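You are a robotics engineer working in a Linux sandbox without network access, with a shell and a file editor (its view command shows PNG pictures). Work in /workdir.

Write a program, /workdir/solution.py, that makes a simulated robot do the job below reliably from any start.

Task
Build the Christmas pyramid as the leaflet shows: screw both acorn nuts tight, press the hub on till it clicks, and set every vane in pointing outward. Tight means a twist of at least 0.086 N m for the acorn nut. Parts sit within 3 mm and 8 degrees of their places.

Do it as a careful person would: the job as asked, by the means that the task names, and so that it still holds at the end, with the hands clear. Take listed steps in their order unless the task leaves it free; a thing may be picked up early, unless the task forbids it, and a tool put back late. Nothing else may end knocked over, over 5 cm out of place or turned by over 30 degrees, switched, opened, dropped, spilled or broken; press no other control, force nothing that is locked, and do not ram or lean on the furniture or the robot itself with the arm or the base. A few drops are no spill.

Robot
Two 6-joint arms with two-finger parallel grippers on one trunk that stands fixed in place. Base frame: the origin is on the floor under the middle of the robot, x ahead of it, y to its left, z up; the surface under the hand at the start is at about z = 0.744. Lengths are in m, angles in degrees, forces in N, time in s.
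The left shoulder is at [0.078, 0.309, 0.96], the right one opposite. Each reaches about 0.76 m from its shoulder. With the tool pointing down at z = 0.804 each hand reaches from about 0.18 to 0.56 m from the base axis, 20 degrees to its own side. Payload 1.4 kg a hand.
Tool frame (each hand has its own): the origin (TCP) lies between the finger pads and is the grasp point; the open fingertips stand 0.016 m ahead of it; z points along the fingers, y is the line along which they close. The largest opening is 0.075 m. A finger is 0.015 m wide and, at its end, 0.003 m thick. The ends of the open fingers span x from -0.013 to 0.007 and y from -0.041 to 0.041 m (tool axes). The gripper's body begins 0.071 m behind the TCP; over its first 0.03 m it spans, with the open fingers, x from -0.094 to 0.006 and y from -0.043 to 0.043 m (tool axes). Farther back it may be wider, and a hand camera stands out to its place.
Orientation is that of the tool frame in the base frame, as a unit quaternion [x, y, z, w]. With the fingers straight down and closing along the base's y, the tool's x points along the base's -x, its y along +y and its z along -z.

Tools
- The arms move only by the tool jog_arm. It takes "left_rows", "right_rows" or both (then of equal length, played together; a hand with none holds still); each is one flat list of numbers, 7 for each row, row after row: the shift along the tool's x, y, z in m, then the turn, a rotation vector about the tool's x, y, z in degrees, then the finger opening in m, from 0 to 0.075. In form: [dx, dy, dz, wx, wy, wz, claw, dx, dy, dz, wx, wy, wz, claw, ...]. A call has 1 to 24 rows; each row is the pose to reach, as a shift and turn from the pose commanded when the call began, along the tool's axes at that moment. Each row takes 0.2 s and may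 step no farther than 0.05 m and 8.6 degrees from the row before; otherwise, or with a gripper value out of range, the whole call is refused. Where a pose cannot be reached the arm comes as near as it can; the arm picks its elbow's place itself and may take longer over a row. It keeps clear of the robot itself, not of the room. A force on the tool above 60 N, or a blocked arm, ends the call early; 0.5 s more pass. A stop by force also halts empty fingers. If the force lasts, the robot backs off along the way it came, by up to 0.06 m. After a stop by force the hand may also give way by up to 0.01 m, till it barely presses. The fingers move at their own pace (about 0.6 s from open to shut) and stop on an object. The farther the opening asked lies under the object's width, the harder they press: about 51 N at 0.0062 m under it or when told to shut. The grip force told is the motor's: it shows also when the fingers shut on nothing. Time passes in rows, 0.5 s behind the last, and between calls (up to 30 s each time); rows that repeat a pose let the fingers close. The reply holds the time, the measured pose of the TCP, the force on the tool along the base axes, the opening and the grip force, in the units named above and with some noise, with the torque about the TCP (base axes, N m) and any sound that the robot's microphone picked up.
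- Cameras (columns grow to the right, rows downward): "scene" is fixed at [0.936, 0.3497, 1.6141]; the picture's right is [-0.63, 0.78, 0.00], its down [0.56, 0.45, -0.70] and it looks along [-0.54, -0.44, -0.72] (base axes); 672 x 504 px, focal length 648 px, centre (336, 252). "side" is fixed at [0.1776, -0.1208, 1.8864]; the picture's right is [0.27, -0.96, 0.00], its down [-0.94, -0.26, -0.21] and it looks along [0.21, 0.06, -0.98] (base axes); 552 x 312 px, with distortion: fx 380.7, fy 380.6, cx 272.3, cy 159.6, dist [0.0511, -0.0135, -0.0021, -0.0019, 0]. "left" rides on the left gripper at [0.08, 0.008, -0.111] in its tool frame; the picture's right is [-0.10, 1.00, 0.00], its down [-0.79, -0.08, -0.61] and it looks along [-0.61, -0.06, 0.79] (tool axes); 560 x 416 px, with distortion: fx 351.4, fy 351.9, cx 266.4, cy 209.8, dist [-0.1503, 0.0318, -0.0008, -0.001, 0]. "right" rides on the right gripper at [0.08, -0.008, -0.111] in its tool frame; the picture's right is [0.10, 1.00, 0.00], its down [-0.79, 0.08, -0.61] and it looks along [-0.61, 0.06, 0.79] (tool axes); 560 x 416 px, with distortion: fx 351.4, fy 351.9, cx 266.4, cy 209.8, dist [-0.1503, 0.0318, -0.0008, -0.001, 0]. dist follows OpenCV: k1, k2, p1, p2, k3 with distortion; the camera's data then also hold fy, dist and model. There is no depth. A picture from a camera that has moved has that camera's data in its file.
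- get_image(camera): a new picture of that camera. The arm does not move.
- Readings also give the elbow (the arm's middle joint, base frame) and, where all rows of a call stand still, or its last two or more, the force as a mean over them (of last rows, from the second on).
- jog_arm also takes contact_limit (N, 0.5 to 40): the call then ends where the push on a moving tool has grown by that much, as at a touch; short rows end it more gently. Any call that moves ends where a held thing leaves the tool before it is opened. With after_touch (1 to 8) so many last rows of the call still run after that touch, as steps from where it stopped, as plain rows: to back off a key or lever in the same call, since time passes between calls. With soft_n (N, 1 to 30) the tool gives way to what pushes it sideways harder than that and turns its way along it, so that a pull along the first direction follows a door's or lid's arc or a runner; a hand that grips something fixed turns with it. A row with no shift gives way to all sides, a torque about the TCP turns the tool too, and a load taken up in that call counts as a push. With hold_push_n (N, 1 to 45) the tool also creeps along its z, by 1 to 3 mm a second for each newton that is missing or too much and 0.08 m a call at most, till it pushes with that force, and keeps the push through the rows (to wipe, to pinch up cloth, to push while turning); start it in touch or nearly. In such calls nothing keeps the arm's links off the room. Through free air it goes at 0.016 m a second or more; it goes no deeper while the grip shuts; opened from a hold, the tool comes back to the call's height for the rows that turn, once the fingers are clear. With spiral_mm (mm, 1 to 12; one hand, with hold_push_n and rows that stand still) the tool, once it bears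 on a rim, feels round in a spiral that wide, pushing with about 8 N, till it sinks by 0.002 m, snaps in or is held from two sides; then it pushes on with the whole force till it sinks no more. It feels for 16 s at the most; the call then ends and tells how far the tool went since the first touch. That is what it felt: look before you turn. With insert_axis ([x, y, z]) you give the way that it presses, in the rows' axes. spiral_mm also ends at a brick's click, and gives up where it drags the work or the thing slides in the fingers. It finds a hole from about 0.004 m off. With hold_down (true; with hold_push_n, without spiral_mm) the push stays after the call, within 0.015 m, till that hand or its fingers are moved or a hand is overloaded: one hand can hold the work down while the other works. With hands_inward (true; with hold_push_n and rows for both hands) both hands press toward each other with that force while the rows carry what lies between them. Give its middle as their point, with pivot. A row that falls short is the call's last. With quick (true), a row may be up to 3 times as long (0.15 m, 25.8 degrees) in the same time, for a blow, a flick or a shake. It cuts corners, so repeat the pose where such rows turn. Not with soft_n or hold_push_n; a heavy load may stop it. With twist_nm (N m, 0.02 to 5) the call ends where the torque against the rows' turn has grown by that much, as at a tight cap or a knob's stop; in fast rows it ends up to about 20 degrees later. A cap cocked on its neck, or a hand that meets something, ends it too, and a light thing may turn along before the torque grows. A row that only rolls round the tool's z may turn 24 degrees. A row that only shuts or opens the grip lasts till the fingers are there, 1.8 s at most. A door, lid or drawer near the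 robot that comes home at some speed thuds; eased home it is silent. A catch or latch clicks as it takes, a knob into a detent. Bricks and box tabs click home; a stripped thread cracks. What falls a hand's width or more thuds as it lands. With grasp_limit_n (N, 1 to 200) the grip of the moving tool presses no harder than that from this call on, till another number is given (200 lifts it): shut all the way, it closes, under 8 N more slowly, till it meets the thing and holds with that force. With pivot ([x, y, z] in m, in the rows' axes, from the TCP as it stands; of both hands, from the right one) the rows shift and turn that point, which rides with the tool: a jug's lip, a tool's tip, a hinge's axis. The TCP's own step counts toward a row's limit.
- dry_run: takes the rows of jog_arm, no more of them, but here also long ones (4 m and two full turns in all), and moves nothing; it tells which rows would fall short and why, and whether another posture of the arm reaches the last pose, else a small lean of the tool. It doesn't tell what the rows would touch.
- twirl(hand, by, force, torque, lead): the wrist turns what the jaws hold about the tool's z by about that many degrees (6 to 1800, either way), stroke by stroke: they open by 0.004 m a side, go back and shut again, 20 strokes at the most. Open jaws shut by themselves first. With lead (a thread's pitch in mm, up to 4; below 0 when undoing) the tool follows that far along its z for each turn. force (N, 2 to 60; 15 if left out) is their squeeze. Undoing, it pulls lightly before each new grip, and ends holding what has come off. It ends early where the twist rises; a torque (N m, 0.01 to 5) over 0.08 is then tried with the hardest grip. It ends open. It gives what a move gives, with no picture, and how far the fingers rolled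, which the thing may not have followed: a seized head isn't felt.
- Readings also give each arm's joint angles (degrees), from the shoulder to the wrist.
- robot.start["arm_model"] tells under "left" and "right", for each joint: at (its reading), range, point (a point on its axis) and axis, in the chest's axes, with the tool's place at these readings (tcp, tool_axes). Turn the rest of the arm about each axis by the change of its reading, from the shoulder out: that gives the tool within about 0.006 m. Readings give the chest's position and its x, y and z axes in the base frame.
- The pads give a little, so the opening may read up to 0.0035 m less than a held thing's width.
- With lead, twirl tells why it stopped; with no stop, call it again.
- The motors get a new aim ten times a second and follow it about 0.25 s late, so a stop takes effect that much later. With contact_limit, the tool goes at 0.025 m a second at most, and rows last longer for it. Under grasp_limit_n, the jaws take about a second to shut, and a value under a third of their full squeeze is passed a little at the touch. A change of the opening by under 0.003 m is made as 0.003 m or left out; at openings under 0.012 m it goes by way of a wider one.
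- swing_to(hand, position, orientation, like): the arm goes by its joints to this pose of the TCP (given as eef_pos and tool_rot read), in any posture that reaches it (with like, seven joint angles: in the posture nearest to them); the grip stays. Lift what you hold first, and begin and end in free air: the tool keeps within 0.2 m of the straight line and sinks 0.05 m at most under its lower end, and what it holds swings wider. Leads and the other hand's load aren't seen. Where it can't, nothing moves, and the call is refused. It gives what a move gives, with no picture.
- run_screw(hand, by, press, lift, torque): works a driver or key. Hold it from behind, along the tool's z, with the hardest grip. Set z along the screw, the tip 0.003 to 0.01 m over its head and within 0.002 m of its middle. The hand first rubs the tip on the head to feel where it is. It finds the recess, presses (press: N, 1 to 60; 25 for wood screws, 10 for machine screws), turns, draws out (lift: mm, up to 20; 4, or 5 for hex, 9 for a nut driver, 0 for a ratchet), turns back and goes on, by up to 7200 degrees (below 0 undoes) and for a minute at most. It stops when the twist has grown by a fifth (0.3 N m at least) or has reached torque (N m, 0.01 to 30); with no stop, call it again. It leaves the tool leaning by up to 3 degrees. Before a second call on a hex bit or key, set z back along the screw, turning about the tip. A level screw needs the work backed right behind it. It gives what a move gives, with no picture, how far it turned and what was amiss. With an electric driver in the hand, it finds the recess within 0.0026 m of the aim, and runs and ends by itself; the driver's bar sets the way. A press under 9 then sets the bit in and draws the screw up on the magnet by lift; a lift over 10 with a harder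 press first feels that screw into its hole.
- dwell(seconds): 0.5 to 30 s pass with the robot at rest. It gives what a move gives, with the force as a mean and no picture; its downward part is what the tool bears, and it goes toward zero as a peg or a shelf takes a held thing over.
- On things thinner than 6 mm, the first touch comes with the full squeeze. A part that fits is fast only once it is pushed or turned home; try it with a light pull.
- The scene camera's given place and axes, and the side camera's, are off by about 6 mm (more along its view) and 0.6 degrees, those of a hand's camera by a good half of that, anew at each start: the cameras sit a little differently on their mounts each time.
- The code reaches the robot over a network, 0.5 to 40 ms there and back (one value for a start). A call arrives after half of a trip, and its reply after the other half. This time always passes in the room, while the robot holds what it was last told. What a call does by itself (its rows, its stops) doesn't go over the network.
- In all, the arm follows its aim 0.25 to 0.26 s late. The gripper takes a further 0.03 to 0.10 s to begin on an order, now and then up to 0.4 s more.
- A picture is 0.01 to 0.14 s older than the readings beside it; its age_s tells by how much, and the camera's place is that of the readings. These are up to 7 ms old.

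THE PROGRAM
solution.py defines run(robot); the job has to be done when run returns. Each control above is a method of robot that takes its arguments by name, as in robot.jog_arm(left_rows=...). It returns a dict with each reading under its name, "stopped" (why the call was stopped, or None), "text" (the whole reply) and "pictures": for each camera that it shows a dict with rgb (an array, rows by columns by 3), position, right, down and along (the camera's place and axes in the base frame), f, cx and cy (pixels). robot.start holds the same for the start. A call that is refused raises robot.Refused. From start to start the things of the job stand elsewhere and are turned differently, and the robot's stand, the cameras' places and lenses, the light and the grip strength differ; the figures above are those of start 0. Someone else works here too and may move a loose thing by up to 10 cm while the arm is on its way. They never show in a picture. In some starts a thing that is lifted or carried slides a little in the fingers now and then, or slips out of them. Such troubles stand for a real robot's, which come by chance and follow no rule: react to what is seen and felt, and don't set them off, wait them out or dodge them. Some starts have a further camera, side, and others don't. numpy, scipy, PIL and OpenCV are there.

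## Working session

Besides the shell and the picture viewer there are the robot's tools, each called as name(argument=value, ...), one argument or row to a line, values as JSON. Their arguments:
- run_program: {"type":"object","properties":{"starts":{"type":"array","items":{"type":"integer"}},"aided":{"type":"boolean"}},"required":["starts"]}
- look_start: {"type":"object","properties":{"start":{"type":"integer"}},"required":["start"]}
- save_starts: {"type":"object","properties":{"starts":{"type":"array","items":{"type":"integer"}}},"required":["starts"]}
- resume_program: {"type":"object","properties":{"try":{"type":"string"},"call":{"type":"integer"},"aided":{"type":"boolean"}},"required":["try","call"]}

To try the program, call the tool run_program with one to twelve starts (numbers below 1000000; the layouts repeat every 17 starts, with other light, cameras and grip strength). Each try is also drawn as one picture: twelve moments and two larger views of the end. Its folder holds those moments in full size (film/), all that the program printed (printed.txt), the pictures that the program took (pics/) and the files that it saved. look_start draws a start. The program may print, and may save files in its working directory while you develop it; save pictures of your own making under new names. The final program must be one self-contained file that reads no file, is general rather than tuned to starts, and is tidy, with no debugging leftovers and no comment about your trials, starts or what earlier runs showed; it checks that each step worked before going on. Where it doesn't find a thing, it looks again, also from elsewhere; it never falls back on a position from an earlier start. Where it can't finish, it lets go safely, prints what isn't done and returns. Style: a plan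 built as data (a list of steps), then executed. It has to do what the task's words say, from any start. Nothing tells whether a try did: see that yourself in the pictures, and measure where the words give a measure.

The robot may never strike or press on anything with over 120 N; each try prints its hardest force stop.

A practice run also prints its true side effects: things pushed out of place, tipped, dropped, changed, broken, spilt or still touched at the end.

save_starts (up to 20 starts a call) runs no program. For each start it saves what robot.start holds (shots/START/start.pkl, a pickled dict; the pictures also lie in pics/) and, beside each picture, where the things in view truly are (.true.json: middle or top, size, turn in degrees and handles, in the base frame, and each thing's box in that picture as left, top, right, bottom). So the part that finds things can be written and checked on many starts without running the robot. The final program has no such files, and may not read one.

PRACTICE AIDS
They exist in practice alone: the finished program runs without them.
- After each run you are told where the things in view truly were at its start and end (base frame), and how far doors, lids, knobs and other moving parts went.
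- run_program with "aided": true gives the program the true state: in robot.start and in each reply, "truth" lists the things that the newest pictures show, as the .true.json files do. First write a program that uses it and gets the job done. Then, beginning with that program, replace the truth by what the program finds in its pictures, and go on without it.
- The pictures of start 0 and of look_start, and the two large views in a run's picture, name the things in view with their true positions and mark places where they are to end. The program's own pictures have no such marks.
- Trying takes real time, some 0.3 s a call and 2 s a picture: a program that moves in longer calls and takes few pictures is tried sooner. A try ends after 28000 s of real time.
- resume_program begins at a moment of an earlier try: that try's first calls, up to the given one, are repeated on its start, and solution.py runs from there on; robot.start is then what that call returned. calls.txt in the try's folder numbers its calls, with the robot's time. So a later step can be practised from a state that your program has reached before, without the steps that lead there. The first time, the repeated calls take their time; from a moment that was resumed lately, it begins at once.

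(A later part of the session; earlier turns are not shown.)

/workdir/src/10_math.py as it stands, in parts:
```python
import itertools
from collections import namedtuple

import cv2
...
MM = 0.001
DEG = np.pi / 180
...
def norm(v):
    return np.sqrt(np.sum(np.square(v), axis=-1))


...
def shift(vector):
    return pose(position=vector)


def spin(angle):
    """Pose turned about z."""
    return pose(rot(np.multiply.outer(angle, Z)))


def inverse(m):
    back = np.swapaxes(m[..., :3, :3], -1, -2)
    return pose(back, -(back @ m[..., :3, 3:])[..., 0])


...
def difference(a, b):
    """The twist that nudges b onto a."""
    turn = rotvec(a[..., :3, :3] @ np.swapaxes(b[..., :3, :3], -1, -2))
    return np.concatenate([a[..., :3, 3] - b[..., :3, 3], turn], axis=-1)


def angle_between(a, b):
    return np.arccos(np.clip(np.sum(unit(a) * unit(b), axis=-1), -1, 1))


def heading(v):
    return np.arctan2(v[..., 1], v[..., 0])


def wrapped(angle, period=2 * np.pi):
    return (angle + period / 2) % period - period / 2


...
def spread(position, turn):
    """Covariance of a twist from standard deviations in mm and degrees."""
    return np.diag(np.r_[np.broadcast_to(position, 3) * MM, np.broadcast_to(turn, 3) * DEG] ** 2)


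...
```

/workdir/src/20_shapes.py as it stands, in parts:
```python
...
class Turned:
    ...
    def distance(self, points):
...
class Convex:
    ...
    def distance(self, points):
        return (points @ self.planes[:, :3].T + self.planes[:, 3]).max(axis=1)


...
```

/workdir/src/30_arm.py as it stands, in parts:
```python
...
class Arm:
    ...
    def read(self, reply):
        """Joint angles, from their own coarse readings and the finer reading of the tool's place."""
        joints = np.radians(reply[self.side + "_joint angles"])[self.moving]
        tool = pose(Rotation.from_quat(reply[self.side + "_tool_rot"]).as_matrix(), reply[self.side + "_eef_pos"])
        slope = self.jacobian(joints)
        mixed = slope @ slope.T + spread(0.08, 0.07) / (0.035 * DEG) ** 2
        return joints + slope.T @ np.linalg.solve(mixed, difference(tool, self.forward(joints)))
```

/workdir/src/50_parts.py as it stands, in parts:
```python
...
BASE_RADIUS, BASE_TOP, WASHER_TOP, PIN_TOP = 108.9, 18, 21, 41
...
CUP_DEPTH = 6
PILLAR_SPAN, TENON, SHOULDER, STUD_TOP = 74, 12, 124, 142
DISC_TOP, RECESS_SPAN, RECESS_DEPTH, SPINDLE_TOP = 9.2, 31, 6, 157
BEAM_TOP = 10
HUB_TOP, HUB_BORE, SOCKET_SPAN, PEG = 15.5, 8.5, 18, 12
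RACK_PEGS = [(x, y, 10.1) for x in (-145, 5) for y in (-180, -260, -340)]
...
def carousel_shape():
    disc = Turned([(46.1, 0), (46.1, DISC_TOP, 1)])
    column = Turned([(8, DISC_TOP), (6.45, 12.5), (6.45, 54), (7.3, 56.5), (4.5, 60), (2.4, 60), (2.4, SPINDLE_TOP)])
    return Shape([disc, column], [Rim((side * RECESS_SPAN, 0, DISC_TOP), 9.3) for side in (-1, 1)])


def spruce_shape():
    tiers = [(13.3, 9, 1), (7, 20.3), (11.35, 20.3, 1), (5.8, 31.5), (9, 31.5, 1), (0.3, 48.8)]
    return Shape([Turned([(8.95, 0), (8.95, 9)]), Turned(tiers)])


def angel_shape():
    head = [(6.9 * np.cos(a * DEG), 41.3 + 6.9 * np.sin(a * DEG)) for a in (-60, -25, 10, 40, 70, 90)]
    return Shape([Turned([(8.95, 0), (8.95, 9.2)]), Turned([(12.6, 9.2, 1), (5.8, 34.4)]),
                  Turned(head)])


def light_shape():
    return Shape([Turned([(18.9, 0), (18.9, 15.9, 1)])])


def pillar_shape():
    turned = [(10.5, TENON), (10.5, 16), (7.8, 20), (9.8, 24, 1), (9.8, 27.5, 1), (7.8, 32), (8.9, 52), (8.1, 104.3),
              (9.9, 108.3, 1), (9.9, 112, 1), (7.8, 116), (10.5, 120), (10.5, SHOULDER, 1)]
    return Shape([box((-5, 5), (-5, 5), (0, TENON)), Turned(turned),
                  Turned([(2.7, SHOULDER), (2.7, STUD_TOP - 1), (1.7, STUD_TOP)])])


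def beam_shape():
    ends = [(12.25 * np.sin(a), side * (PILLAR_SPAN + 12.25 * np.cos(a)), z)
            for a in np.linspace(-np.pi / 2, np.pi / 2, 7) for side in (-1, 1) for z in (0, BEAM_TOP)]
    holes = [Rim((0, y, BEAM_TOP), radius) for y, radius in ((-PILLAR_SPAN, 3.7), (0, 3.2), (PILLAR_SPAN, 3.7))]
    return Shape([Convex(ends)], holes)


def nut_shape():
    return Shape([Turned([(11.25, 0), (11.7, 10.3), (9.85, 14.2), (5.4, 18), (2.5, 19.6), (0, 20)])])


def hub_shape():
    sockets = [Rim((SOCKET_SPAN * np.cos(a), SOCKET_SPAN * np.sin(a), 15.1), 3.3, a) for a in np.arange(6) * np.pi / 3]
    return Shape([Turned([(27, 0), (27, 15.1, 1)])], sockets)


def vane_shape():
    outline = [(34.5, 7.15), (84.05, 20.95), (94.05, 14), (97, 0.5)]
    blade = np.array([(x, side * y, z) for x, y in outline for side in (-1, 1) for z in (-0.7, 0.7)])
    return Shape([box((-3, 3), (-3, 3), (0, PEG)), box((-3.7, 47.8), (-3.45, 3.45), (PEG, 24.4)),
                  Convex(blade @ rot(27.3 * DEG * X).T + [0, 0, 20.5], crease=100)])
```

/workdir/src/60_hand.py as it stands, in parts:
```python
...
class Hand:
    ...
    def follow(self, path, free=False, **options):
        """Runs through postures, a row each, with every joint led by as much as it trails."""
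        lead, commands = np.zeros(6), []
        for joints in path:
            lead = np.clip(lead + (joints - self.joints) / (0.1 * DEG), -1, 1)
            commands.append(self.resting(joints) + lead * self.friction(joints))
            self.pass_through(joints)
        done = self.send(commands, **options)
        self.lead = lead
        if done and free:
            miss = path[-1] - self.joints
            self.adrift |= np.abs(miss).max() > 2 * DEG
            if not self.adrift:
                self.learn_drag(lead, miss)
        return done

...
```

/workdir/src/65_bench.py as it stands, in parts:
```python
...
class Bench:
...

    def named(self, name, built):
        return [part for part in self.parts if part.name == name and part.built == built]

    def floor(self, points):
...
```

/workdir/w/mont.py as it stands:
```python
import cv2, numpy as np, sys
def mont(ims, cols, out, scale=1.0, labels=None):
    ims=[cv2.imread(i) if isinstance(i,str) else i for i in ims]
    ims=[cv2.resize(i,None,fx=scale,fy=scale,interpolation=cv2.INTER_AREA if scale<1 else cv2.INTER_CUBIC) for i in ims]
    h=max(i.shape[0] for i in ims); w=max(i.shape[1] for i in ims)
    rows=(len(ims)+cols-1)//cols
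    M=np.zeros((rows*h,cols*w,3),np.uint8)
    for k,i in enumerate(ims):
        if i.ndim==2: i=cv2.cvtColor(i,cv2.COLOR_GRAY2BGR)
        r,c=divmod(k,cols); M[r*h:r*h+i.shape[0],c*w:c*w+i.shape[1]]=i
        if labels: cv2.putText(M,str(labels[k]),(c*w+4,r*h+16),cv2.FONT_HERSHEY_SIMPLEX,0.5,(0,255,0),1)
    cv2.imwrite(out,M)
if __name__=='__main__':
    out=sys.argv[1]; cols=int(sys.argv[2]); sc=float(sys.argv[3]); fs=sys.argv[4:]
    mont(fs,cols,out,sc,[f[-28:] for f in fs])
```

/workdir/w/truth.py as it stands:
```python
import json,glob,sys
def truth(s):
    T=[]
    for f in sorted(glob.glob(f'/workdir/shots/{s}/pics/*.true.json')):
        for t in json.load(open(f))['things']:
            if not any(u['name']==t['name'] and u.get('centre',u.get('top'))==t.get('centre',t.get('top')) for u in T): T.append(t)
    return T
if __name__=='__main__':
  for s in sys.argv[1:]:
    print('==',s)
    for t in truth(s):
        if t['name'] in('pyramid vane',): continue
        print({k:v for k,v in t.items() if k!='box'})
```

```bash
cd /workdir; cat w/harness.py w/ex.py
```

```text
"""dev harness: builds sol.py from src, wraps the robot, checkpoints"""
import glob,sys,os,pickle,time,json,types,traceback
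sys.path.insert(0,'/workdir/w')
sol=types.ModuleType('sol'); sys.modules['sol']=sol
for _f in sorted(glob.glob('/workdir/src/*.py')): exec(compile(open(_f).read(),_f,'exec'),sol.__dict__)
from sol import *
from truth import truth
from mont import mont
np.set_printoptions(suppress=True,precision=2,linewidth=200)
_s=open('/workdir/w/dev.py').read(); exec(_s[_s.index('def draw'):])
def kitpose(T):
    g=lambda n:np.array([t['centre'] for t in T if n in t['name']])
    v=g('vane');p=g('pillar');b=g('beam'); u=p.mean(0)-v.mean(0); a=np.arctan2(u[1],u[0])-np.arctan2(0.59,0.112)
    R=rot(a*Z); return pose(R,np.vstack([v,p,b]).mean(0)-R@np.array([(-23.9*6+88*2-160)/9+1,(-260*6+660)/9,(25.7*6+73*2+13)/9])*MM)
REAL=[None]
class Rob:
    def __init__(s,r): REAL[0]=r; s.n=0
    def __getstate__(s): return dict(n=s.n)
    def __setstate__(s,d): s.__dict__.update(d)
    def __getattr__(s,k):
        a=getattr(REAL[0],k)
        if k in('start','Refused'): return a
        def f(**kw):
            s.n+=1; r=a(**kw)
            odd=[l for l in r.get('text','').split('\n') if l and not l.startswith(('left_','right_','chest','t:','left joints allow','right joints allow'))]
            if odd and k!='get_image': print('  !!',s.n,k,odd)
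            return r
        return f
def _vs(v): d=dict(v.__dict__); return dict(picture=dict(rgb=v.rgb.astype(np.uint8),f=v.focal[0],fy=v.focal[1],cx=v.centre[0]+.5,cy=v.centre[1]+.5,dist=v.lens),camera=v.camera,blockers=v.blockers,quality=d.get('quality',0))
def _vl(v,d): View.__init__(v,d['picture'],d['camera'],d['blockers']); v.quality=d['quality']
View.__getstate__=_vs; View.__setstate__=_vl
def ck(obj,n): pickle.dump(obj,open(f'ck_{n}.pkl','wb')); print('CHECKPOINT',n)
def hook_look():
    L=Bench.look
    def look(s,hand,*a,**k):
        b=hand.pose; b0=s.base.pose; v=L(s,hand,*a,**k); print('  look',s.robot.n,hand.side,'q %.2f'%v.quality,tw(difference(hand.pose,b)),'base',tw(difference(s.base.pose,b0))[[0,1,5]]); v.n=s.robot.n; return v
    Bench.look=look
    M=Bench.measure
    def measure(s,part,views,*a,**k):
        b=part.local; f=M(s,part,views,*a,**k); print('  measure',part.name,'q %.2f'%f.quality,f.count,tw(difference(part.local,b))); snap(s,views[-1]); return f
    Bench.measure=measure
def snap(b,v,tag=''):
    n=getattr(v,'n',0); th=[b.tray,b.base]+b.parts
    cv2.imwrite(f'o{n:04d}{tag}.jpg',draw(v,th,s=1.5,gamma=.8),[1,90])
    pickle.dump((v,[(t.name,t.pose) for t in th]),open(f'v{n:04d}{tag}.pkl','wb'))
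def seed(b,T,extra=()):
    K=b.kit.local=kitpose(T); c=spread(1,1)
    add=lambda n,w:b.parts.append(Part(n,w,c))
    add('beam',K@shift(np.array(BATTENS)*MM))
    for p in RACK_PEGS: add('vane',K@shift(np.array(p)*MM))
    for p in STAND_HOLES: add('pillar',K@shift(np.array(p)*MM))
    for t in T:
        for n in('tea light','angel','spruce','carousel'):
            if n in t['name']: add(n,pose(rot(Z*(t['yaw']+90)*DEG),[*t['centre'][:2],K[2,3]-.012*(t['foot_top_z'][0]<K[2,3]-.006)]))
    for n,p,y in extra: add(n,K@shift(np.array(p)*MM)@spin(y*DEG))
def st(h,tag=''): print(tag,'w %.1f'%(h.width/MM),'g',h.reply[h.side+'_grip_force'],'F',h.force,'T',h.torque)
class _Any:
    def __new__(c,*a): return object.__new__(c)
class _U(pickle.Unpickler):
    def find_class(s,m,n): return _Any if n in('Kind','Grip','Hold') else super().find_class(m,n)
def restore(robot,f):
    REAL[0]=robot; o=_U(open('/workdir/runs/'+f,'rb')).load(); b=o[0] if isinstance(o,tuple) else o.bench
    for p in b.parts: q=Part(p.name,p.local,p.cov); p.kind,p.shape,p.dots=q.kind,q.shape,q.dots; [setattr(p,k,v) for k,v in q.__dict__.items() if not hasattr(p,k)]
    b.base.shape=base_shape(); b.tray.shape=tray_shape()
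    return o
def hook_follow():
    F=Hand.follow
    def follow(s,path,free=False,**k):
        q0,b0=s.joints,s.drag.copy(); r=F(s,path,free,**k)
        if free and r:
            with open('moves.pkl','ab') as f: pickle.dump(dict(side=s.side,q0=q0,aim=path[-1],q=s.joints,bias=b0,lead=s.lead,n=len(path),over=s.overhang(s.joints),held=s.held and s.held.name,J=s.arm.jacobian(s.joints),last=path[-1]-path[max(len(path)-3,0)]),f)
        return r
    Hand.follow=follow
from harness import *
def observe(b,P,h,target,d=.26,steep=25):
    o=b.other(h); P.go(o,P.viewpoint(o,target,d,steep,20 if h.side=='right' else -20)); v=b.look(o); snap(b,v); return v
def place(b,P,H,name,host,at,turns,h,k=0,release=True,push=4):
    part=b.named(name,False)[k]; S=Node(shift(np.array(at)*MM) if len(at)==3 else at,parent=host)
    hold=H.holds(h,part,part.pose,S.pose,turns)[0]; print('==',name,hold.grip.point,hold.lean,hold.cost)
    H.pick(part,hold); st(h,'picked'); H.carry(h,hold.grip,S.pose,turns)
    v=b.look(h); b.measure(part,[v],spread((1.5,.5,1),(1.5,4,1)))
    if host.name in('carousel','hub'): b.measure(host,[v],spread(.3,(.3,.3,5)))
    T=H.tool_for(h,S.pose,turns); err=lambda:tw(difference(part.pose,T@part.local))
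    d=part.kind.depth; n=b.robot.n
    H.poise(h,shift((d+3.5)*MM*Z)@T,part.local[:3,3]); print('poised',b.robot.n-n,err())
    for z in (d-3,-2) if name!='beam' else (d-4,22,15,-2): h.glide(shift(z*MM*Z)@T,step=1.5*MM); st(h,f'z {z} {err()}')
    h.press(-push*Z); st(h,f'pressed {err()}')
    if not release: return part,hold,T
    H.release(h,hold.grip,host); part.built=True; b.measure(part,[b.look(h)],spread(2,2)); print('final',apply(inverse(S.pose),part.position)/MM,part.axis/DEG); ck((b,P,H),b.robot.n); return part
```

View /workdir/start0/pics/000_scene.png

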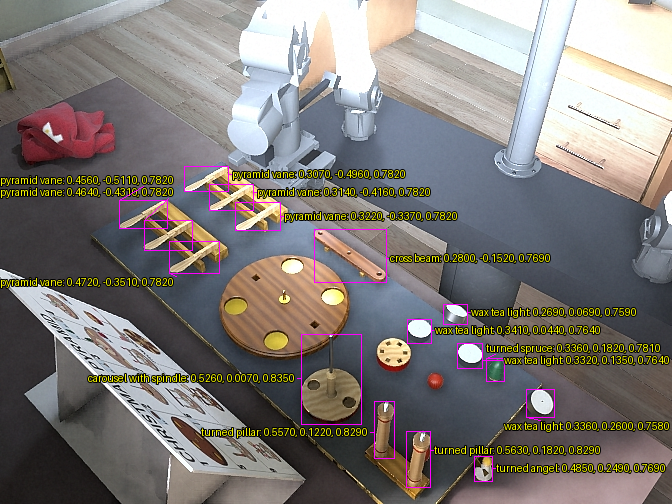

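```bash
cd /workdir; cat solution.py; ls runs; ls runs/028_start22 | head -80; cat w/ov.py w/t21.py; tail -30 runs/028_start22/log.txt
```

```text
import sys; sys.path.insert(0,'/workdir/w')
from ex import *
def run(robot):
    sys.stdout=open('log.txt','w',buffering=1); hook_look(); hook_follow(); print(time.ctime())
    b=Bench(Rob(robot)); P=Planner(b); F=Finder(b,P); L,R=b.hands; views=[]
    try:
        for n,ps in(('beam',[BATTENS]),('vane',RACK_PEGS),('pillar',STAND_HOLES)):
            for p in ps: q=Part(n,shift(np.array(p)*MM),None); q.parent=b.kit; b.parts.append(q)
        q,v,fit=F.find_kit(robot.start['pictures'])
        for h,p,d,s,w in ((R,(-30,-120),.36,60,0),(R,(0,0),.28,50,20),(L,(0,90),.38,60,0),(L,(-80,190),.32,75,-20),(L,(20,300),.32,65,-30),(L,(-70,370),.32,75,20),(L,(40,380),.32,60,10)):
            P.go(h,P.viewpoint(h,apply(b.kit.pose,np.r_[p,0]*MM),d,s,w)); views.append(b.look(h)); snap(b,views[-1]); print(h.reply['t'],h.joints/DEG)
            if len(views)==2: P.park(R)
        P.park(L)
        for name,c in b.cameras.items(): views.append(View(b.robot.get_image(camera=name)['pictures'][name],c,b.robot_nodes()+[b.trunk]))
    except Exception: traceback.print_exc(file=sys.stdout)
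    ck((b,views),'s'); print(time.ctime(),L.reply['t'])
002_start5
003_start0
004_start0
005_start5
007_start0
007_start22
007_start5
008_start22
008_start6
008_start9
009_start0
009_start22
010_start22
011_start6
012_start6
013_start6
014_start22
015_start22
016_start22
017_start22
018_start22
019_start22
020_start22
021_start22
022_start22
023_start22
024_start22
025_start22
026_start22
027_start22
028_start22
029_start0
029_start1
029_start10
029_start11
029_start12
029_start2
029_start3
029_start4
029_start6
029_start7
029_start8
029_start9
calls.txt
ck_341.pkl
ck_361.pkl
ck_368.pkl
ck_378.pkl
ck_386.pkl
film
film.png
log.txt
moves.pkl
o0306.jpg
o0311.jpg
o0345.jpg
o0352.jpg
o0361.jpg
o0364.jpg
o0367.jpg
o0378.jpg
o0380.jpg
o0383.jpg
pics
printed.txt
solution.py
v0306.pkl
v0311.pkl
v0345.pkl
v0352.pkl
v0361.pkl
v0364.pkl
v0367.pkl
v0378.pkl
v0380.pkl
v0383.pkl
import sys,glob,cv2,numpy as np
d=sorted(glob.glob('/workdir/runs/%03d_start%s'%(int(sys.argv[1].split('.')[0]),sys.argv[1].split('.')[1] if '.' in sys.argv[1] else '*')))[0]
cols=int(sys.argv[2]); W=int(sys.argv[3]); ims=[]
for n in sys.argv[4:]:
    n,*c=n.split(':')
    for f in sorted(glob.glob(d+'/o%04d*.jpg'%int(n))):
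        im=cv2.imread(f)
        if c: x,y,r=map(int,c); im=im[max(y-r*3//4,0):y+r*3//4,max(x-r,0):x+r]
        im=cv2.resize(im,(W,W*3//4),interpolation=cv2.INTER_AREA if im.shape[1]>W else cv2.INTER_CUBIC); cv2.putText(im,f[len(d)+2:-4],(4,16),0,.55,(0,255,255),2); ims.append(im)
while len(ims)%cols: ims.append(ims[0]*0)
cv2.imwrite('/workdir/w/a.png',np.vstack([np.hstack(ims[k:k+cols]) for k in range(0,len(ims),cols)]))
from harness import *
X0=Finder.examine; log=[]
def ex(s,n,seed,v): m,p=X0(s,n,seed,v); log.append(m); return m,p
Finder.examine=ex
for a in sys.argv[1:]:
    d=glob.glob('runs/0%s_start%s'%tuple(a.split('.')))[0]; s=int(a.split('.')[1])
    b,V=restore(None,d[5:]+'/ck_s.pkl'); P=Planner(b); F=Finder(b,P); T=truth(s); t=time.time(); out=[]; ims=[]
    for n,c in(('carousel',1),('hub',1),('tea light',4),('spruce',1),('nut',2),('angel',1)):
        log.clear(); F.spot(n,c,V[2:7]); o=n[:3].upper()+('!!MISSING' if len(b.named(n,False))<c else '')
        for p in b.named(n,False):
            tt=sorted([u for u in T if n in u['name']],key=lambda u:norm(u['centre']-p.middle)); log.remove(p.merit)
            o+=' %.2f/%d'%(p.merit,angle_between(p.axis,Z)/DEG)
            if tt: o+='(%d,%.0fmm)'%(tt[0]['tilt'],norm(apply(inverse(kitpose(T)),tt[0]['centre'])-apply(inverse(b.kit.pose),p.middle))/MM)
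        out.append(o+(' [%d<%.2f]'%(len(log),max(log)) if log else ''))
    print(s,'%.0fs'%(time.time()-t),' '.join(out),flush=True); pickle.dump((b,V),open(f'w/found{s}.pkl','wb'))
    cv2.imwrite(f'/tmp/m{s}.png',np.dstack([F.debug[0]*255,F.debug[0]*255,F.debug[0]*255+np.clip(2-F.debug[1],0,2)*50]).clip(0,255)[::-1,::-1])
  look 367 left q 0.75 [ 0.46 -0.    0.79 -0.16  0.02 -0.07] base [-0.33  0.05 -0.03]
CHECKPOINT 368
press 8 [ 0.68 -0.22  1.25 -0.02  0.06  0.01] w 3.5 g 0.1 F [-0.8  0.7  5.1] T [ 0.02 -0.03 -0.04]
press 14 [0.39 0.37 0.19 0.2  0.18 0.03] w 3.5 g 0.1 F [-1.  -0.1 12.3] T [-0.01 -0.01 -0.04]
press 20 [ 0.53  0.57 -0.94  0.4   0.2   0.04] w 3.5 g 0.0 F [-0.8  0.6 18.6] T [ 0.02  0.01 -0.01]
  !! 372 jog_arm ['heard: snap']
press 25 [ 0.65  0.79 -3.47  0.72  0.43  0.06] w 3.5 g 0.1 F [-1.3  0.4 22.9] T [-0.02  0.    0.  ]
[0.66 0.37 0.66 0.46 0.28 0.04] w 3.5 g 0.0 F [-1.6  1.4 -0.2] T [-0.02  0.    0.02]
  look 378 right q 0.80 [-0.43  0.27  0.26 -0.04 -0.01 -0.05] base [ 0.2  -0.09  0.01]
  measure hub q 0.84 148 [ 0.9   0.04 -0.62  0.08  0.38  0.03]
[  0.4   -0.33 148.38]
CHECKPOINT 378
Mon Jan  4 04:57:19 2027 768.6
  look 380 right q 0.80 [ 0.83  0.66  0.73 -0.16  0.14  0.16] base [ 0.14 -0.03 -0.02]
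  measure hub q 0.78 234 [-1.03 -0.6   0.02 -0.14 -0.22  0.22]
== vane (18, 0, 20) -21 1.782611681279933
  look 383 right q 0.76 [ 1.11 -0.91 -2.47 -0.04 -0.07 -0.03] base [ 0.79  0.46 -0.11]
  measure vane q 0.83 150 [-0.2   0.04 -0.2   0.2   0.27  0.08]
Traceback (most recent call last):
  File "solution.py", line 41, in run
    try: place(b,P,H,'vane',hub,spin(k*np.pi/3)@shift(np.array([SOCKET_SPAN,0,HUB_TOP-PEG])*MM),1,R,push=3)
         ~~~~~^^^^^^^^^^^^^^^^^^^^^^^^^^^^^^^^^^^^^^^^^^^^^^^^^^^^^^^^^^^^^^^^^^^^^^^^^^^^^^^^^^^^^^^^^^^^^
  File "/workdir/w/ex.py", line 7, in place
    H.pick(part,hold); st(h,'picked'); H.carry(h,hold.grip,S.pose,turns)
    ~~~~~~^^^^^^^^^^^
  File "/workdir/src/85_handle.py", line 42, in pick
    raise Trouble(f"the {part.name} is not between the fingers")
sol.Trouble: the vane is not between the fingers
CHECKPOINT 386
Mon Jan  4 04:57:40 2027 768.6
```

```bash
cd /workdir; cat runs/028_start22/solution.py; head -60 runs/028_start22/log.txt; tail -90 runs/028_start22/calls.txt | cut -c1-150 | head -50
```

```text
import sys; sys.path.insert(0,'/workdir/w')
from ex import *
def run(robot):
    sys.stdout=open('log.txt','w',buffering=1); hook_look(); hook_follow(); print(time.ctime())
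    b,P,H,T,ax,top=restore(robot,'026_start22/ck_220.pkl'); L,R=b.hands; h=L; b.robot.n=304; h.note(robot.start); h.adrift=True; h.opening=.034; h.anchor()
    part=min(b.parts,key=lambda p:norm(p.position-ax[:3,3])); z=-.0062; part.local=shift(z*Z)@part.local
    try:
        b.measure(part,[b.look(h)],spread((1,1,.3),.2)); d=part.position-ax[:3,3]; d[2]=0; print(d); ax=shift(d)@ax; T=shift(d)@T; z+=.0015
        turn=lambda t,dz:ax@spin(t*DEG)@inverse(ax)@shift(dz*Z)@T
        now=lambda:(heading((h.pose@inverse(T))[:3,0])/DEG+60)%360-60
        def sweep(a1,z,step=8,**o):
            a0=now(); path,room=h.solve(np.array([turn(t,z) for t in np.linspace(a0,a1,int(abs(a1-a0)/step)+2)[1:]])); assert room.min()>0
            r=h.follow(path,**o); st(h,f'  n {b.robot.n} t {h.reply["t"]} at {now():.1f} {tw(difference(h.pose,turn(now(),z)))[:5]}'); return r
        h.jaws(0,14); r=sweep(0,z,twist_nm=.05)
        h.jaws(.036); h.anchor(); b.measure(part,[b.look(h)],spread((1,1,.3),.2))
        sweep(90,z); h.jaws(0,35)
        for t in (.2,)*8+(.25,)*4+(.3,)*3:
            q=h.joints; h.press(-2*Z,-t*Z,rows=1); st(h,f'torque {t} {(h.joints-q)/DEG}')
        print('undo'); sweep(150,z,twist_nm=.5); h.jaws(0,14); print('redo'); sweep(30,z,twist_nm=.05)
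        h.jaws(0,35)
        for t in (.2,)*5:
            q=h.joints; h.press(-2*Z,-t*Z,rows=1); st(h,f'torque {t} {(h.joints-q)/DEG} {now():.1f}')
        h.jaws(.036); h.anchor(); h.glide(shift(.03*Z)@h.pose); b.look(h); part.built=True; ck((b,P,H),b.robot.n)
        car=b.named('carousel',True)[0]
        part=place(b,P,H,'hub',car,(0,0,SPINDLE_TOP-HUB_BORE),0,h,push=8)
        v=observe(b,P,h,part.position+.03*Z,.25,10); b.measure(part,[v],spread(2,2)); print(apply(inverse(car.pose),part.position)/MM)
        h.jaws(.004)
        tools=grip_tools(Grip((0,0,0),0,0,ANY_YAW,0,0)).reshape(-1,4,4); tip=np.where(tools[:,2,:1]<0,[6.6,0,15],[-4.6,0,15])*MM
        tools=pose(tools[:,:3,:3],apply(part.pose,.0155*Z))@shift(-tip); C=P.costs(h,tools,.004,[part]); best=[]
        for i in np.flatnonzero(C<2):
            q=h.solve(tools[i])[0]; s=h.strain(q,-40*Z); best.append((C[i]+norm(s[3:])/DEG/5,i,s/DEG,q/DEG))
        best.sort(key=lambda e:e[0]); print(best[:3]); i=best[0][1]; T=tools[i]
        P.go(h,shift(.02*Z)@T); snap(b,b.look(h)); h.glide(shift(.015*Z)@T,shift(-.002*Z)@T,step=.002); ck((b,P,H,T),b.robot.n)
        for f in (8,14,20,25,30,35,40):
            h.press(-f*Z,np.cross(T[:3,:3]@(tip[i]-PAD),-f*Z),rows=1); st(h,f'press {f} {tw(difference(h.pose,T))}')
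            if 'heard' in h.heard: break
        h.press(-8*Z,rows=1); h.press(0*Z,rows=1); st(h,f'{tw(difference(h.pose,T))}'); h.glide(shift(.03*Z)@h.pose); P.park(h)
        b.measure(part,[b.look(R)],spread(2,2)); print(apply(inverse(car.pose),part.position)/MM); ck((b,P,H),b.robot.n); print(time.ctime(),h.reply['t'])
        b.measure(part,[observe(b,P,h,part.position,.2,70)],spread(1,(1,1,8))); hub=part
        for k in range(6):
            try: place(b,P,H,'vane',hub,spin(k*np.pi/3)@shift(np.array([SOCKET_SPAN,0,HUB_TOP-PEG])*MM),1,R,push=3)
            except IndexError: print('no hold',k)
            if len(b.named('vane',True))==3: break
    except Exception: traceback.print_exc(file=sys.stdout)
    ck((b,P,H),b.robot.n); print(time.ctime(),h.reply['t'])
Mon Jan  4 04:53:07 2027
  look 306 left q 0.79 [-0.33  0.5   0.24  0.04 -0.01  0.1 ] base [ 0.13 -0.12 -0.18]
  measure nut q 0.82 73 [-0.36  0.08 -0.04 -0.01 -0.01  0.  ]
[-0. -0.  0.]
  !! 308 jog_arm ['stopped in row 3 (left hand): the torque grew by the amount asked; the commanded pose is now the measured one']
  n 308 t 652.8 at 175.4 [-0.3   0.15 -2.96  0.34  0.45] w 21.8 g 12.6 F [1.1 0.  1.2] T [-0.05 -0.04 -0.03]
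  look 311 left q 0.81 [ 0.84  0.4   0.52 -0.04 -0.14  0.12] base [-0.05 -0.12 -0.14]
  measure nut q 0.84 72 [-0.28 -0.32 -0.04 -0.01 -0.01  0.  ]
  n 312 t 657.6 at 90.2 [ 2.08  1.12 -1.75  0.06  0.2 ] w 35.9 g 0.1 F [ 1.1 -1.3 -0.3] T [-0.03 -0.03  0.03]
torque 0.2 [ 0.04  0.29 -0.4   0.22 -0.04 -0.5 ] w 21.8 g 31.9 F [-1.1  0.3  1. ] T [0.   0.01 0.03]
torque 0.2 [-0.    0.15 -0.21  0.15 -0.08 -0.29] w 21.8 g 31.8 F [-1.7  1.6  1.3] T [ 0.   -0.05  0.07]
torque 0.2 [ 0.01  0.08 -0.11  0.11 -0.01 -0.29] w 21.8 g 31.6 F [-2.4  1.   1.1] T [-0.01 -0.04  0.06]
torque 0.2 [0. 0. 0. 0. 0. 0.] w 21.8 g 31.9 F [-2.1  1.1  2. ] T [-0.01  0.    0.02]
torque 0.2 [0. 0. 0. 0. 0. 0.] w 21.8 g 32.0 F [-1.9  1.8  1. ] T [ 0.   -0.02  0.1 ]
torque 0.2 [0. 0. 0. 0. 0. 0.] w 21.8 g 31.8 F [-1.2  1.1  0.8] T [ 0.02 -0.02  0.08]
torque 0.2 [0. 0. 0. 0. 0. 0.] w 21.8 g 31.5 F [-2.2  1.2  0.7] T [ 0.03 -0.05  0.08]
torque 0.2 [0. 0. 0. 0. 0. 0.] w 21.8 g 31.5 F [-2.3  1.5  1.1] T [ 0.   -0.03  0.04]
torque 0.25 [-0.03 -0.03  0.03 -0.01 -0.09 -0.52] w 21.8 g 31.7 F [-1.5 -0.1  1.1] T [-0.04  0.05  0.07]
torque 0.25 [ 0.02 -0.01  0.01  0.01 -0.   -0.4 ] w 21.8 g 31.7 F [-1.2  0.4  1.6] T [ 0.02 -0.05  0.09]
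torque 0.25 [ 0.   -0.03  0.01  0.03  0.   -0.31] w 21.8 g 31.5 F [-1.4  1.   2.4] T [-0.04  0.    0.13]
torque 0.25 [-0.01 -0.   -0.   -0.   -0.09 -0.41] w 21.8 g 31.5 F [-1.   0.8  2.2] T [ 0.02 -0.05  0.08]
torque 0.3 [ 0.09 -0.04  0.06 -0.02  0.   -0.69] w 21.8 g 31.7 F [-0.4  0.5  1.7] T [ 0.01 -0.03  0.13]
torque 0.3 [ 0.03  0.02 -0.01  0.06 -0.   -0.71] w 21.8 g 32.0 F [-0.7  1.2  2.2] T [ 0.   -0.03  0.12]
torque 0.3 [ 0.    0.01 -0.04  0.08 -0.1  -0.69] w 21.8 g 32.1 F [-0.5  1.1  0.8] T [ 0.02 -0.01  0.1 ]
undo
  n 329 t 679.3 at 149.3 [-2.06 -0.96 -1.51  0.35  0.6 ] w 21.8 g 31.5 F [ 0.7 -1.6  0.7] T [-0.04  0.05 -0.01]
redo
  !! 331 jog_arm ['stopped in row 9 (left hand): the torque grew by the amount asked; the commanded pose is now the measured one']
  n 331 t 685.0 at 91.5 [-0.42 -0.47 -1.64  0.17  0.29] w 21.8 g 17.0 F [-0.5  0.2 -1. ] T [ 0.03 -0.05  0.02]
torque 0.2 [-0.03  0.02  0.08 -0.13 -0.16 -0.74] 90.8 w 21.8 g 32.0 F [ 0.8 -1.   2.8] T [ 0.    0.01 -0.05]
torque 0.2 [ 0.05  0.08 -0.12  0.08 -0.01 -0.5 ] 90.3 w 21.8 g 31.7 F [ 0.8 -1.6  3.3] T [ 0.01 -0.01  0.05]
torque 0.2 [ 0.04  0.   -0.    0.01 -0.01 -0.2 ] 90.1 w 21.8 g 31.2 F [0.3 0.1 2.3] T [ 0.   -0.05  0.09]
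torque 0.2 [-0.02 -0.    0.    0.01 -0.07 -0.51] 89.6 w 21.8 g 31.5 F [ 1.  -0.4  3.5] T [-0.02 -0.03  0.07]
torque 0.2 [0. 0. 0. 0. 0. 0.] 89.6 w 21.8 g 32.0 F [ 0.6 -1.2  3.9] T [ 0.03 -0.04  0.12]
  look 341 left q 0.69 [0.06 0.36 0.14 0.04 0.1  0.06] base [ 0.71 -0.07 -0.16]
CHECKPOINT 341
== hub (0, 0, 10) 14 1.8061127207926282
  look 345 left q 0.77 [-1.47 -0.18  0.1  -0.12  0.05 -0.16] base [0. 0. 0.]
  measure hub q 0.81 309 [ 0.28  1.14  0.58  0.45 -0.26 -7.11]
picked w 52.6 g 35.8 F [ 0.4  0.8 -1. ] T [-0.03  0.   -0.02]
  look 352 left q 0.78 [ 0.48 -0.79  0.41 -0.02 -0.07 -0.01] base [0.06 0.13 0.01]
  measure hub q 0.76 285 [-0.08 -0.1  -0.45  0.12 -0.04 -0.08]
  measure carousel q 0.73 150 [-0.2   0.22 -0.09 -0.    0.03  0.01]
poised 3 [ 0.45 -0.04 15.13 -0.   -0.14  0.05]
z 8 [ 0.43 -0.2  10.95 -0.04 -0.11  0.03] w 52.6 g 35.9 F [ 2.1 -0.6  0.6] T [-0.02 -0.02  0.01]
z -2 [ 0.98 -0.88  1.78 -0.27 -0.27  0.02] w 52.6 g 35.3 F [ 0.9 -1.6  2.9] T [-0.04  0.04  0.  ]
pressed [ 0.77 -0.54  1.09 -0.18 -0.23  0.03] w 52.6 g 36.0 F [ 0.4 -1.2  8.6] T [-0.03 -0.01 -0.01]
  look 361 left q 0.77 [ 0.17  0.06 -0.49  0.05  0.02 -0.01] base [-0.09  0.05  0.09]
  measure hub q 0.79 315 [ 0.3  -0.79  1.28  0.45  0.14 -0.29]
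final [-0.3  -0.06  2.37] [-0.6   0.48 57.29]
CHECKPOINT 361
  look 364 right q 0.79 [-0.83  0.79  0.99  0.14 -0.03 -0.35] base [ 0.11 -0.13 -0.  ]
  measure hub q 0.83 105 [-0.19 -0.31  0.63 -0.24 -0.14 -0.53]
[ -0.5   -0.37 149.  ]
[(np.float64(1.3300105518632697), np.int64(924), array([ 0.  , 12.7 ,  7.64,  3.75,  0.2 , -0.04]), array([42.91, 41.53, 54.56, 71.3 , 91.47, 11.06])), (np.float64(1.492831075781271), np.int64(883), array([ 0.  , 12.71,  7.65,  3.86,  0.24, -0.06]), array([43.08, 41.42, 54.78, 70.82, 87.82, -3.34])), (np.float64(1.707978910314019), np.int64(720), array([ 0.  , 12.59,  7.79,  4.78,  4.83, -0.09]), array([ 41.08,  38.89,  59.  ,  73.41,  69.32, -63.8 ]))]
  look 367 left q 0.75 [ 0.46 -0.    0.79 -0.16  0.02 -0.07] base [-0.33  0.05 -0.03]
CHECKPOINT 368
press 8 [ 0.68 -0.22  1.25 -0.02  0.06  0.01] w 3.5 g 0.1 F [-0.8  0.7  5.1] T [ 0.02 -0.03 -0.04]
press 14 [0.39 0.37 0.19 0.2  0.18 0.03] w 3.5 g 0.1 F [-1.  -0.1 12.3] T [-0.01 -0.01 -0.04]
press 20 [ 0.53  0.57 -0.94  0.4   0.2   0.04] w 3.5 g 0.0 F [-0.8  0.6 18.6] T [ 0.02  0.01 -0.01]
297 632.4 s get_image
298 634.6 s jog_arm
299 638.0 s jog_arm
300 641.3 s jog_arm
301 642.5 s jog_arm
302 647.8 s jog_arm
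303 648.8 s jog_arm
304 648.8 s get_image
305 649.6 s swing_to
306 649.6 s get_image
307 651.8 s jog_arm
308 652.8 s jog_arm
309 653.9 s jog_arm
310 654.6 s swing_to
311 654.7 s get_image
312 657.6 s jog_arm
313 659.6 s jog_arm
314 660.7 s jog_arm
315 661.9 s jog_arm
316 663.0 s jog_arm
317 664.1 s jog_arm
318 665.3 s jog_arm
319 666.4 s jog_arm
320 667.6 s jog_arm
321 668.7 s jog_arm
322 669.9 s jog_arm
323 671.0 s jog_arm
324 672.2 s jog_arm
325 673.3 s jog_arm
326 674.4 s jog_arm
327 675.6 s jog_arm
328 676.7 s jog_arm
329 679.3 s jog_arm
330 681.2 s jog_arm
331 685.0 s jog_arm
332 687.0 s jog_arm
333 688.1 s jog_arm
334 689.3 s jog_arm
335 690.4 s jog_arm
336 691.6 s jog_arm
337 692.7 s jog_arm
338 693.9 s jog_arm
339 694.6 s swing_to
340 696.8 s jog_arm
341 696.8 s get_image
342 698.4 s jog_arm
343 703.8 s jog_arm
344 706.3 s jog_arm
345 706.3 s get_image
346 709.1 s jog_arm
```

View /workdir/runs/028_start22/o0383.jpg

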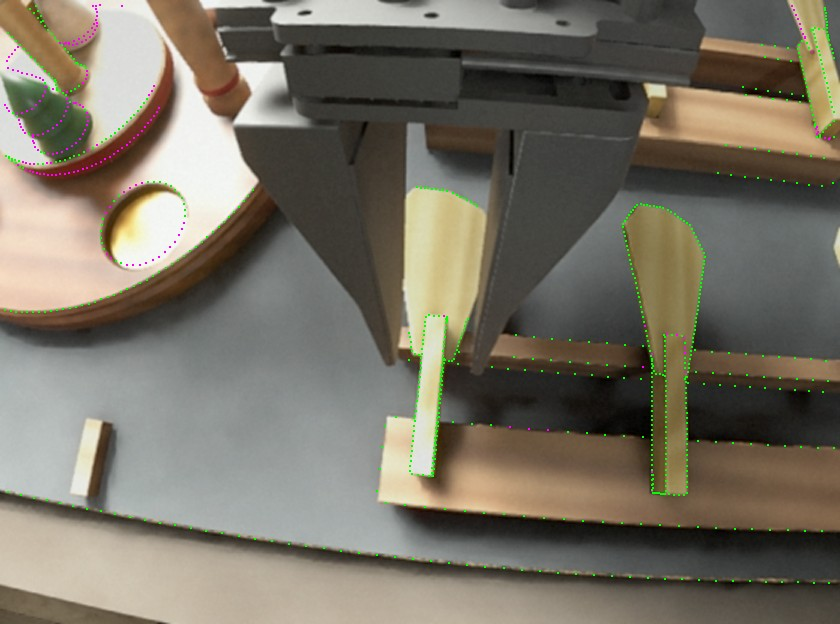

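View /workdir/runs/028_start22/o0380.jpg

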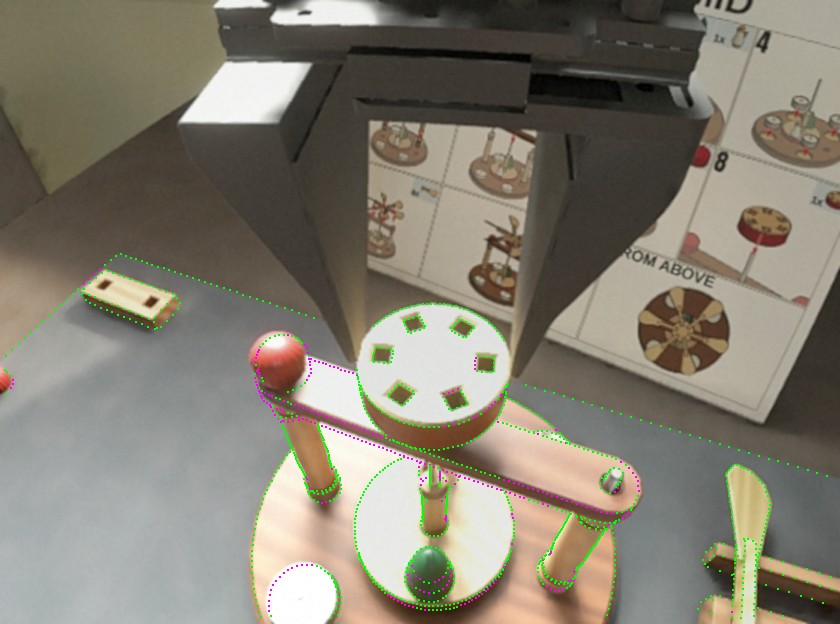

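```bash
cd /workdir; mkdir -p bak; cp -r src bak/src_c4
cat > src/55_kinds.py <<'EOF'


# A grip: where the pads lie on the part, how wide the part is there, how wide the jaws open for it and
# the way back to be clear of the part (mm), and what it costs beside the part's other grips.
Grip = namedtuple("Grip", "point width opening back cost")
# A patch of colour that a part is spotted by: its paint, middle and radius (mm).
Patch = namedtuple("Patch", "paint point radius")


@dataclass(eq=False)
class Kind:
    shape: Shape
    count: int
    patch: Patch
    grips: list
    depth: float                           # how far it goes into or over its seat (mm)
    weight: float                          # N
    rests: list                            # tilts about x and y in which it can lie besides standing
    squeeze: float = 30                    # N
    push: float = 4                        # N, to seat it
    folds: int = 0                         # how many turns about its axis look alike (0: all)
    turns: int = 0                         # in how many turns it fits its seat (0: all)
    yaws: tuple = tuple(range(0, 360, 15))  # the turns about its axis in which it can be gripped
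    twist: float = 0                       # degrees that it is turned on its seat before it is let go
    play: tuple = (0.3, 0.3)               # mm and degrees that it can move once it is built in


KINDS = {
    "carousel": Kind(carousel_shape(), 1, Patch("pale", (0, 0, 9), 44),
                     [Grip((0, 0, 44), 13, 36, 50, 0), Grip((0, 0, 135), 4.8, 30, 45, 1)],
                     depth=PIN_TOP - WASHER_TOP, weight=0.5, rests=[(0, 106)], folds=2, play=(0.3, (0.5, 0.5, 7))),
    "hub": Kind(hub_shape(), 1, Patch("pale", (0, 0, 12), 26), [Grip((0, 0, 10), 54, 72, 30, 0)],
                depth=HUB_BORE, weight=0.2, rests=[(0, 90), (0, 180)], push=8, folds=6,
                play=((1.5, 1.5, 0.5), (0.5, 0.5, 7))),
    "tea light": Kind(light_shape(), 4, Patch("pale", (0, 0, 13), 18),
                      [Grip((0, 0, 13.5), 37.8, 56, 30, 0), Grip((0, 0, 15.5), 37.8, 48, 30, 0.5)],
                      depth=CUP_DEPTH, weight=0.14, rests=[(0, 90)], squeeze=12),
    "spruce": Kind(spruce_shape(), 1, Patch("green", (0, 0, 21), 12), [Grip((0, 0, 21), 23.5, 42, 48, 0)],
                   depth=RECESS_DEPTH, weight=0.06, rests=[(0, 101)], squeeze=25, push=3),
    "nut": Kind(nut_shape(), 2, Patch("red", (0, 0, 10), 11), [Grip((0, 0, 11), 23.4, 40, 32, 0)],
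                depth=3, weight=0.05, rests=[(0, 90), (0, 126)], squeeze=20, push=2.5, twist=90,
                play=((1.5, 1.5, 0.5), 0.2)),
    "angel": Kind(angel_shape(), 1, Patch("pale", (0, 0, 21), 12), [Grip((0, 0, 17), 24.5, 42, 52, 0)],
                  depth=RECESS_DEPTH, weight=0.06, rests=[(0, 99)], squeeze=25, push=3),
    "pillar": Kind(pillar_shape(), 2, Patch("pale", (0, 0, 62), 50), [Grip((0, 0, 112), 20.5, 42, 50, 0)],
                   depth=TENON, weight=0.25, rests=[(0, 90)], folds=4, turns=4, play=(0.3, (1, 1, 0))),
    "beam": Kind(beam_shape(), 1, Patch("pale", (0, 0, 8), 60), [Grip((0, 0, 8), 24.5, 44, 60, 0)],
                 depth=WASHER_TOP + SPINDLE_TOP - BEAM_SEAT, weight=0.25, rests=[(0, 90)], folds=2, turns=2,
                 yaws=(90, 270), play=((2, 2, 0.3), (0.2, 0.2, 1))),
    "vane": Kind(vane_shape(), 6, Patch("pale", (70, 0, 20), 22),
                 [Grip((9, 0, 21), 6.9, 22, 35, 0), Grip((16, 0, 21), 6.9, 22, 35, 0.3)],
                 depth=PEG, weight=0.04, rests=[(-45, 0), (125, 0), (160, 0)], push=3, folds=1, turns=1, yaws=(0, 180)),
}


class Part(Node):
    """A piece of the kit. Once it is built in, it has a seat and rides on the piece that holds it."""

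    def __init__(self, name, where, parent=None):
        self.kind = KINDS[name]
        super().__init__(where, spread((1, 1, 0.3), 0.3), parent, self.kind.shape, name)
        self.seat, self.sure = None, False
        low, high = self.shape.corners.min(axis=0), self.shape.corners.max(axis=0)
        axes = [np.linspace(a, b, 2 * int((b - a) / (14 * MM)) + 3) for a, b in zip(low, high)]
        dots = np.stack(np.meshgrid(*axes), axis=-1).reshape(-1, 3)
        self.dots = dots[self.shape.distance(dots, 4 * MM) < 2.5 * MM]

    @property
    def tilt(self):
        return angle_between(self.axis, Z)

    def home(self, seat):
        """The nearest pose in which the part fits a seat."""
        yaw, turns = heading((inverse(seat.pose) @ self.pose)[:3, 0]), self.kind.turns
        return seat.pose @ spin(yaw - wrapped(yaw, 2 * np.pi / turns) if turns else yaw)

    def sits_in(self, seat):
        miss = difference(self.pose, self.home(seat))
        return norm(miss[:2]) < 3.5 * MM and abs(miss[2]) < 2.8 * MM and norm(miss[3:]) < 7 * DEG
EOF
python3 - <<'EOF'
import re
def sub(f,a,b,n=1):
    s=open(f).read(); assert a in s,(f,a); open(f,'w').write(s.replace(a,b) if n==0 else s.replace(a,b,n))
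sub('src/10_math.py','import itertools\nfrom collections import namedtuple\n','import functools\nimport itertools\nfrom collections import namedtuple\nfrom dataclasses import dataclass\n')
sub('src/10_math.py','def inverse(m):','def swung(m, centre, angle):\n    """m turned about the upright line through centre."""\n    return shift(centre) @ spin(angle) @ shift(-centre) @ m\n\n\ndef inverse(m):')
sub('src/10_math.py','def spin(angle):','def at(*millimetres):\n    return shift(np.array(millimetres) * MM)\n\n\ndef spin(angle):')
sub('src/50_parts.py','BEAM_TOP = 10\n','BEAM_SEAT, BEAM_TOP = BASE_TOP - TENON + SHOULDER, 10\nTHREAD_LENGTH, THREAD_PITCH = 5.6, 1.0\n')
sub('src/60_hand.py','        self.lead = lead\n','')
sub('src/65_bench.py','''    def named(self, name, built):
        return [part for part in self.parts if part.name == name and part.built == built]
''','''    def loose(self, name):
        return [part for part in self.parts if part.name == name and part.seat is None]

    def built(self, name):
        return [self.base] if name == "base" else [part for part in self.parts if part.name == name and part.seat]
''')
EOF
grep -n "\bat\b" src/20_shapes.py src/30_arm.py | head; cat runs/022_start22/solution.py | sed -n 3,40p
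```

```text
src/20_shapes.py:23:    def __init__(self, profile, at=(0, 0)):
src/20_shapes.py:24:        self.at = np.r_[at, 0] * MM
src/20_shapes.py:33:        return self.at + np.c_[self.r[index] * np.cos(angle), self.r[index] * np.sin(angle), self.z[index]]
src/20_shapes.py:36:        eye = eye - self.at
src/20_shapes.py:61:        eye, ray = eye - self.at, points - eye
src/20_shapes.py:78:        points = points - self.at
src/30_arm.py:14:        self.at = np.radians(model["at"])[self.moving]
src/30_arm.py:33:            angle, cross = (joints[..., k] - self.at[k])[..., None, None], self.crosses[k]
src/30_arm.py:71:        joints = self.at + np.stack([turn, pitch[0], pitch[1] - pitch[0], pitch[2] - pitch[1], sway, 0 * sway], axis=-1)
def run(robot):
    sys.stdout=open('log.txt','w',buffering=1); hook_look(); hook_follow()
    b,P,H=A=restore(robot,'021_start22/ck_173.pkl'); L,R=b.hands
    try:
        P.park(L)
        place(*A,'beam',b.base,(0,0,130),2,R); P.park(R); h=L
        part,hold,T=place(*A,'nut',b.base,(0,74,145),0,L,release=False,push=2); ck((b,P,H),b.robot.n)
        b.measure(part,[observe(b,P,h,part.position,.2,15)],spread(1.5,1)); rel=lambda:apply(inverse(b.base.pose),part.position)/MM
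        print(rel(),h.joints/DEG)
        ax=shift(apply(b.base.pose,(0,.074,0)))
        for k in range(12):
            T0=h.pose; a=-60*DEG
            turn=lambda t,dz:ax@spin(t)@inverse(ax)@shift(dz*Z)@T0
            path,room=h.solve(np.array([turn(t,t/a*-.001) for t in np.linspace(0,a,9)[1:]])); assert room.min()>0
            h.follow(path); st(h,f'stroke {k} {rel()}')
            if k%4==3: b.measure(part,[b.look(R)],spread(1.5,1)); print(rel())
            loc=part.local; h.jaws(.032); z=h.pose[2,3]; Tn=T.copy(); Tn[2,3]=z; h.glide(Tn,step=.012); h.jaws(0,20)
    except Exception: traceback.print_exc(file=sys.stdout)
```

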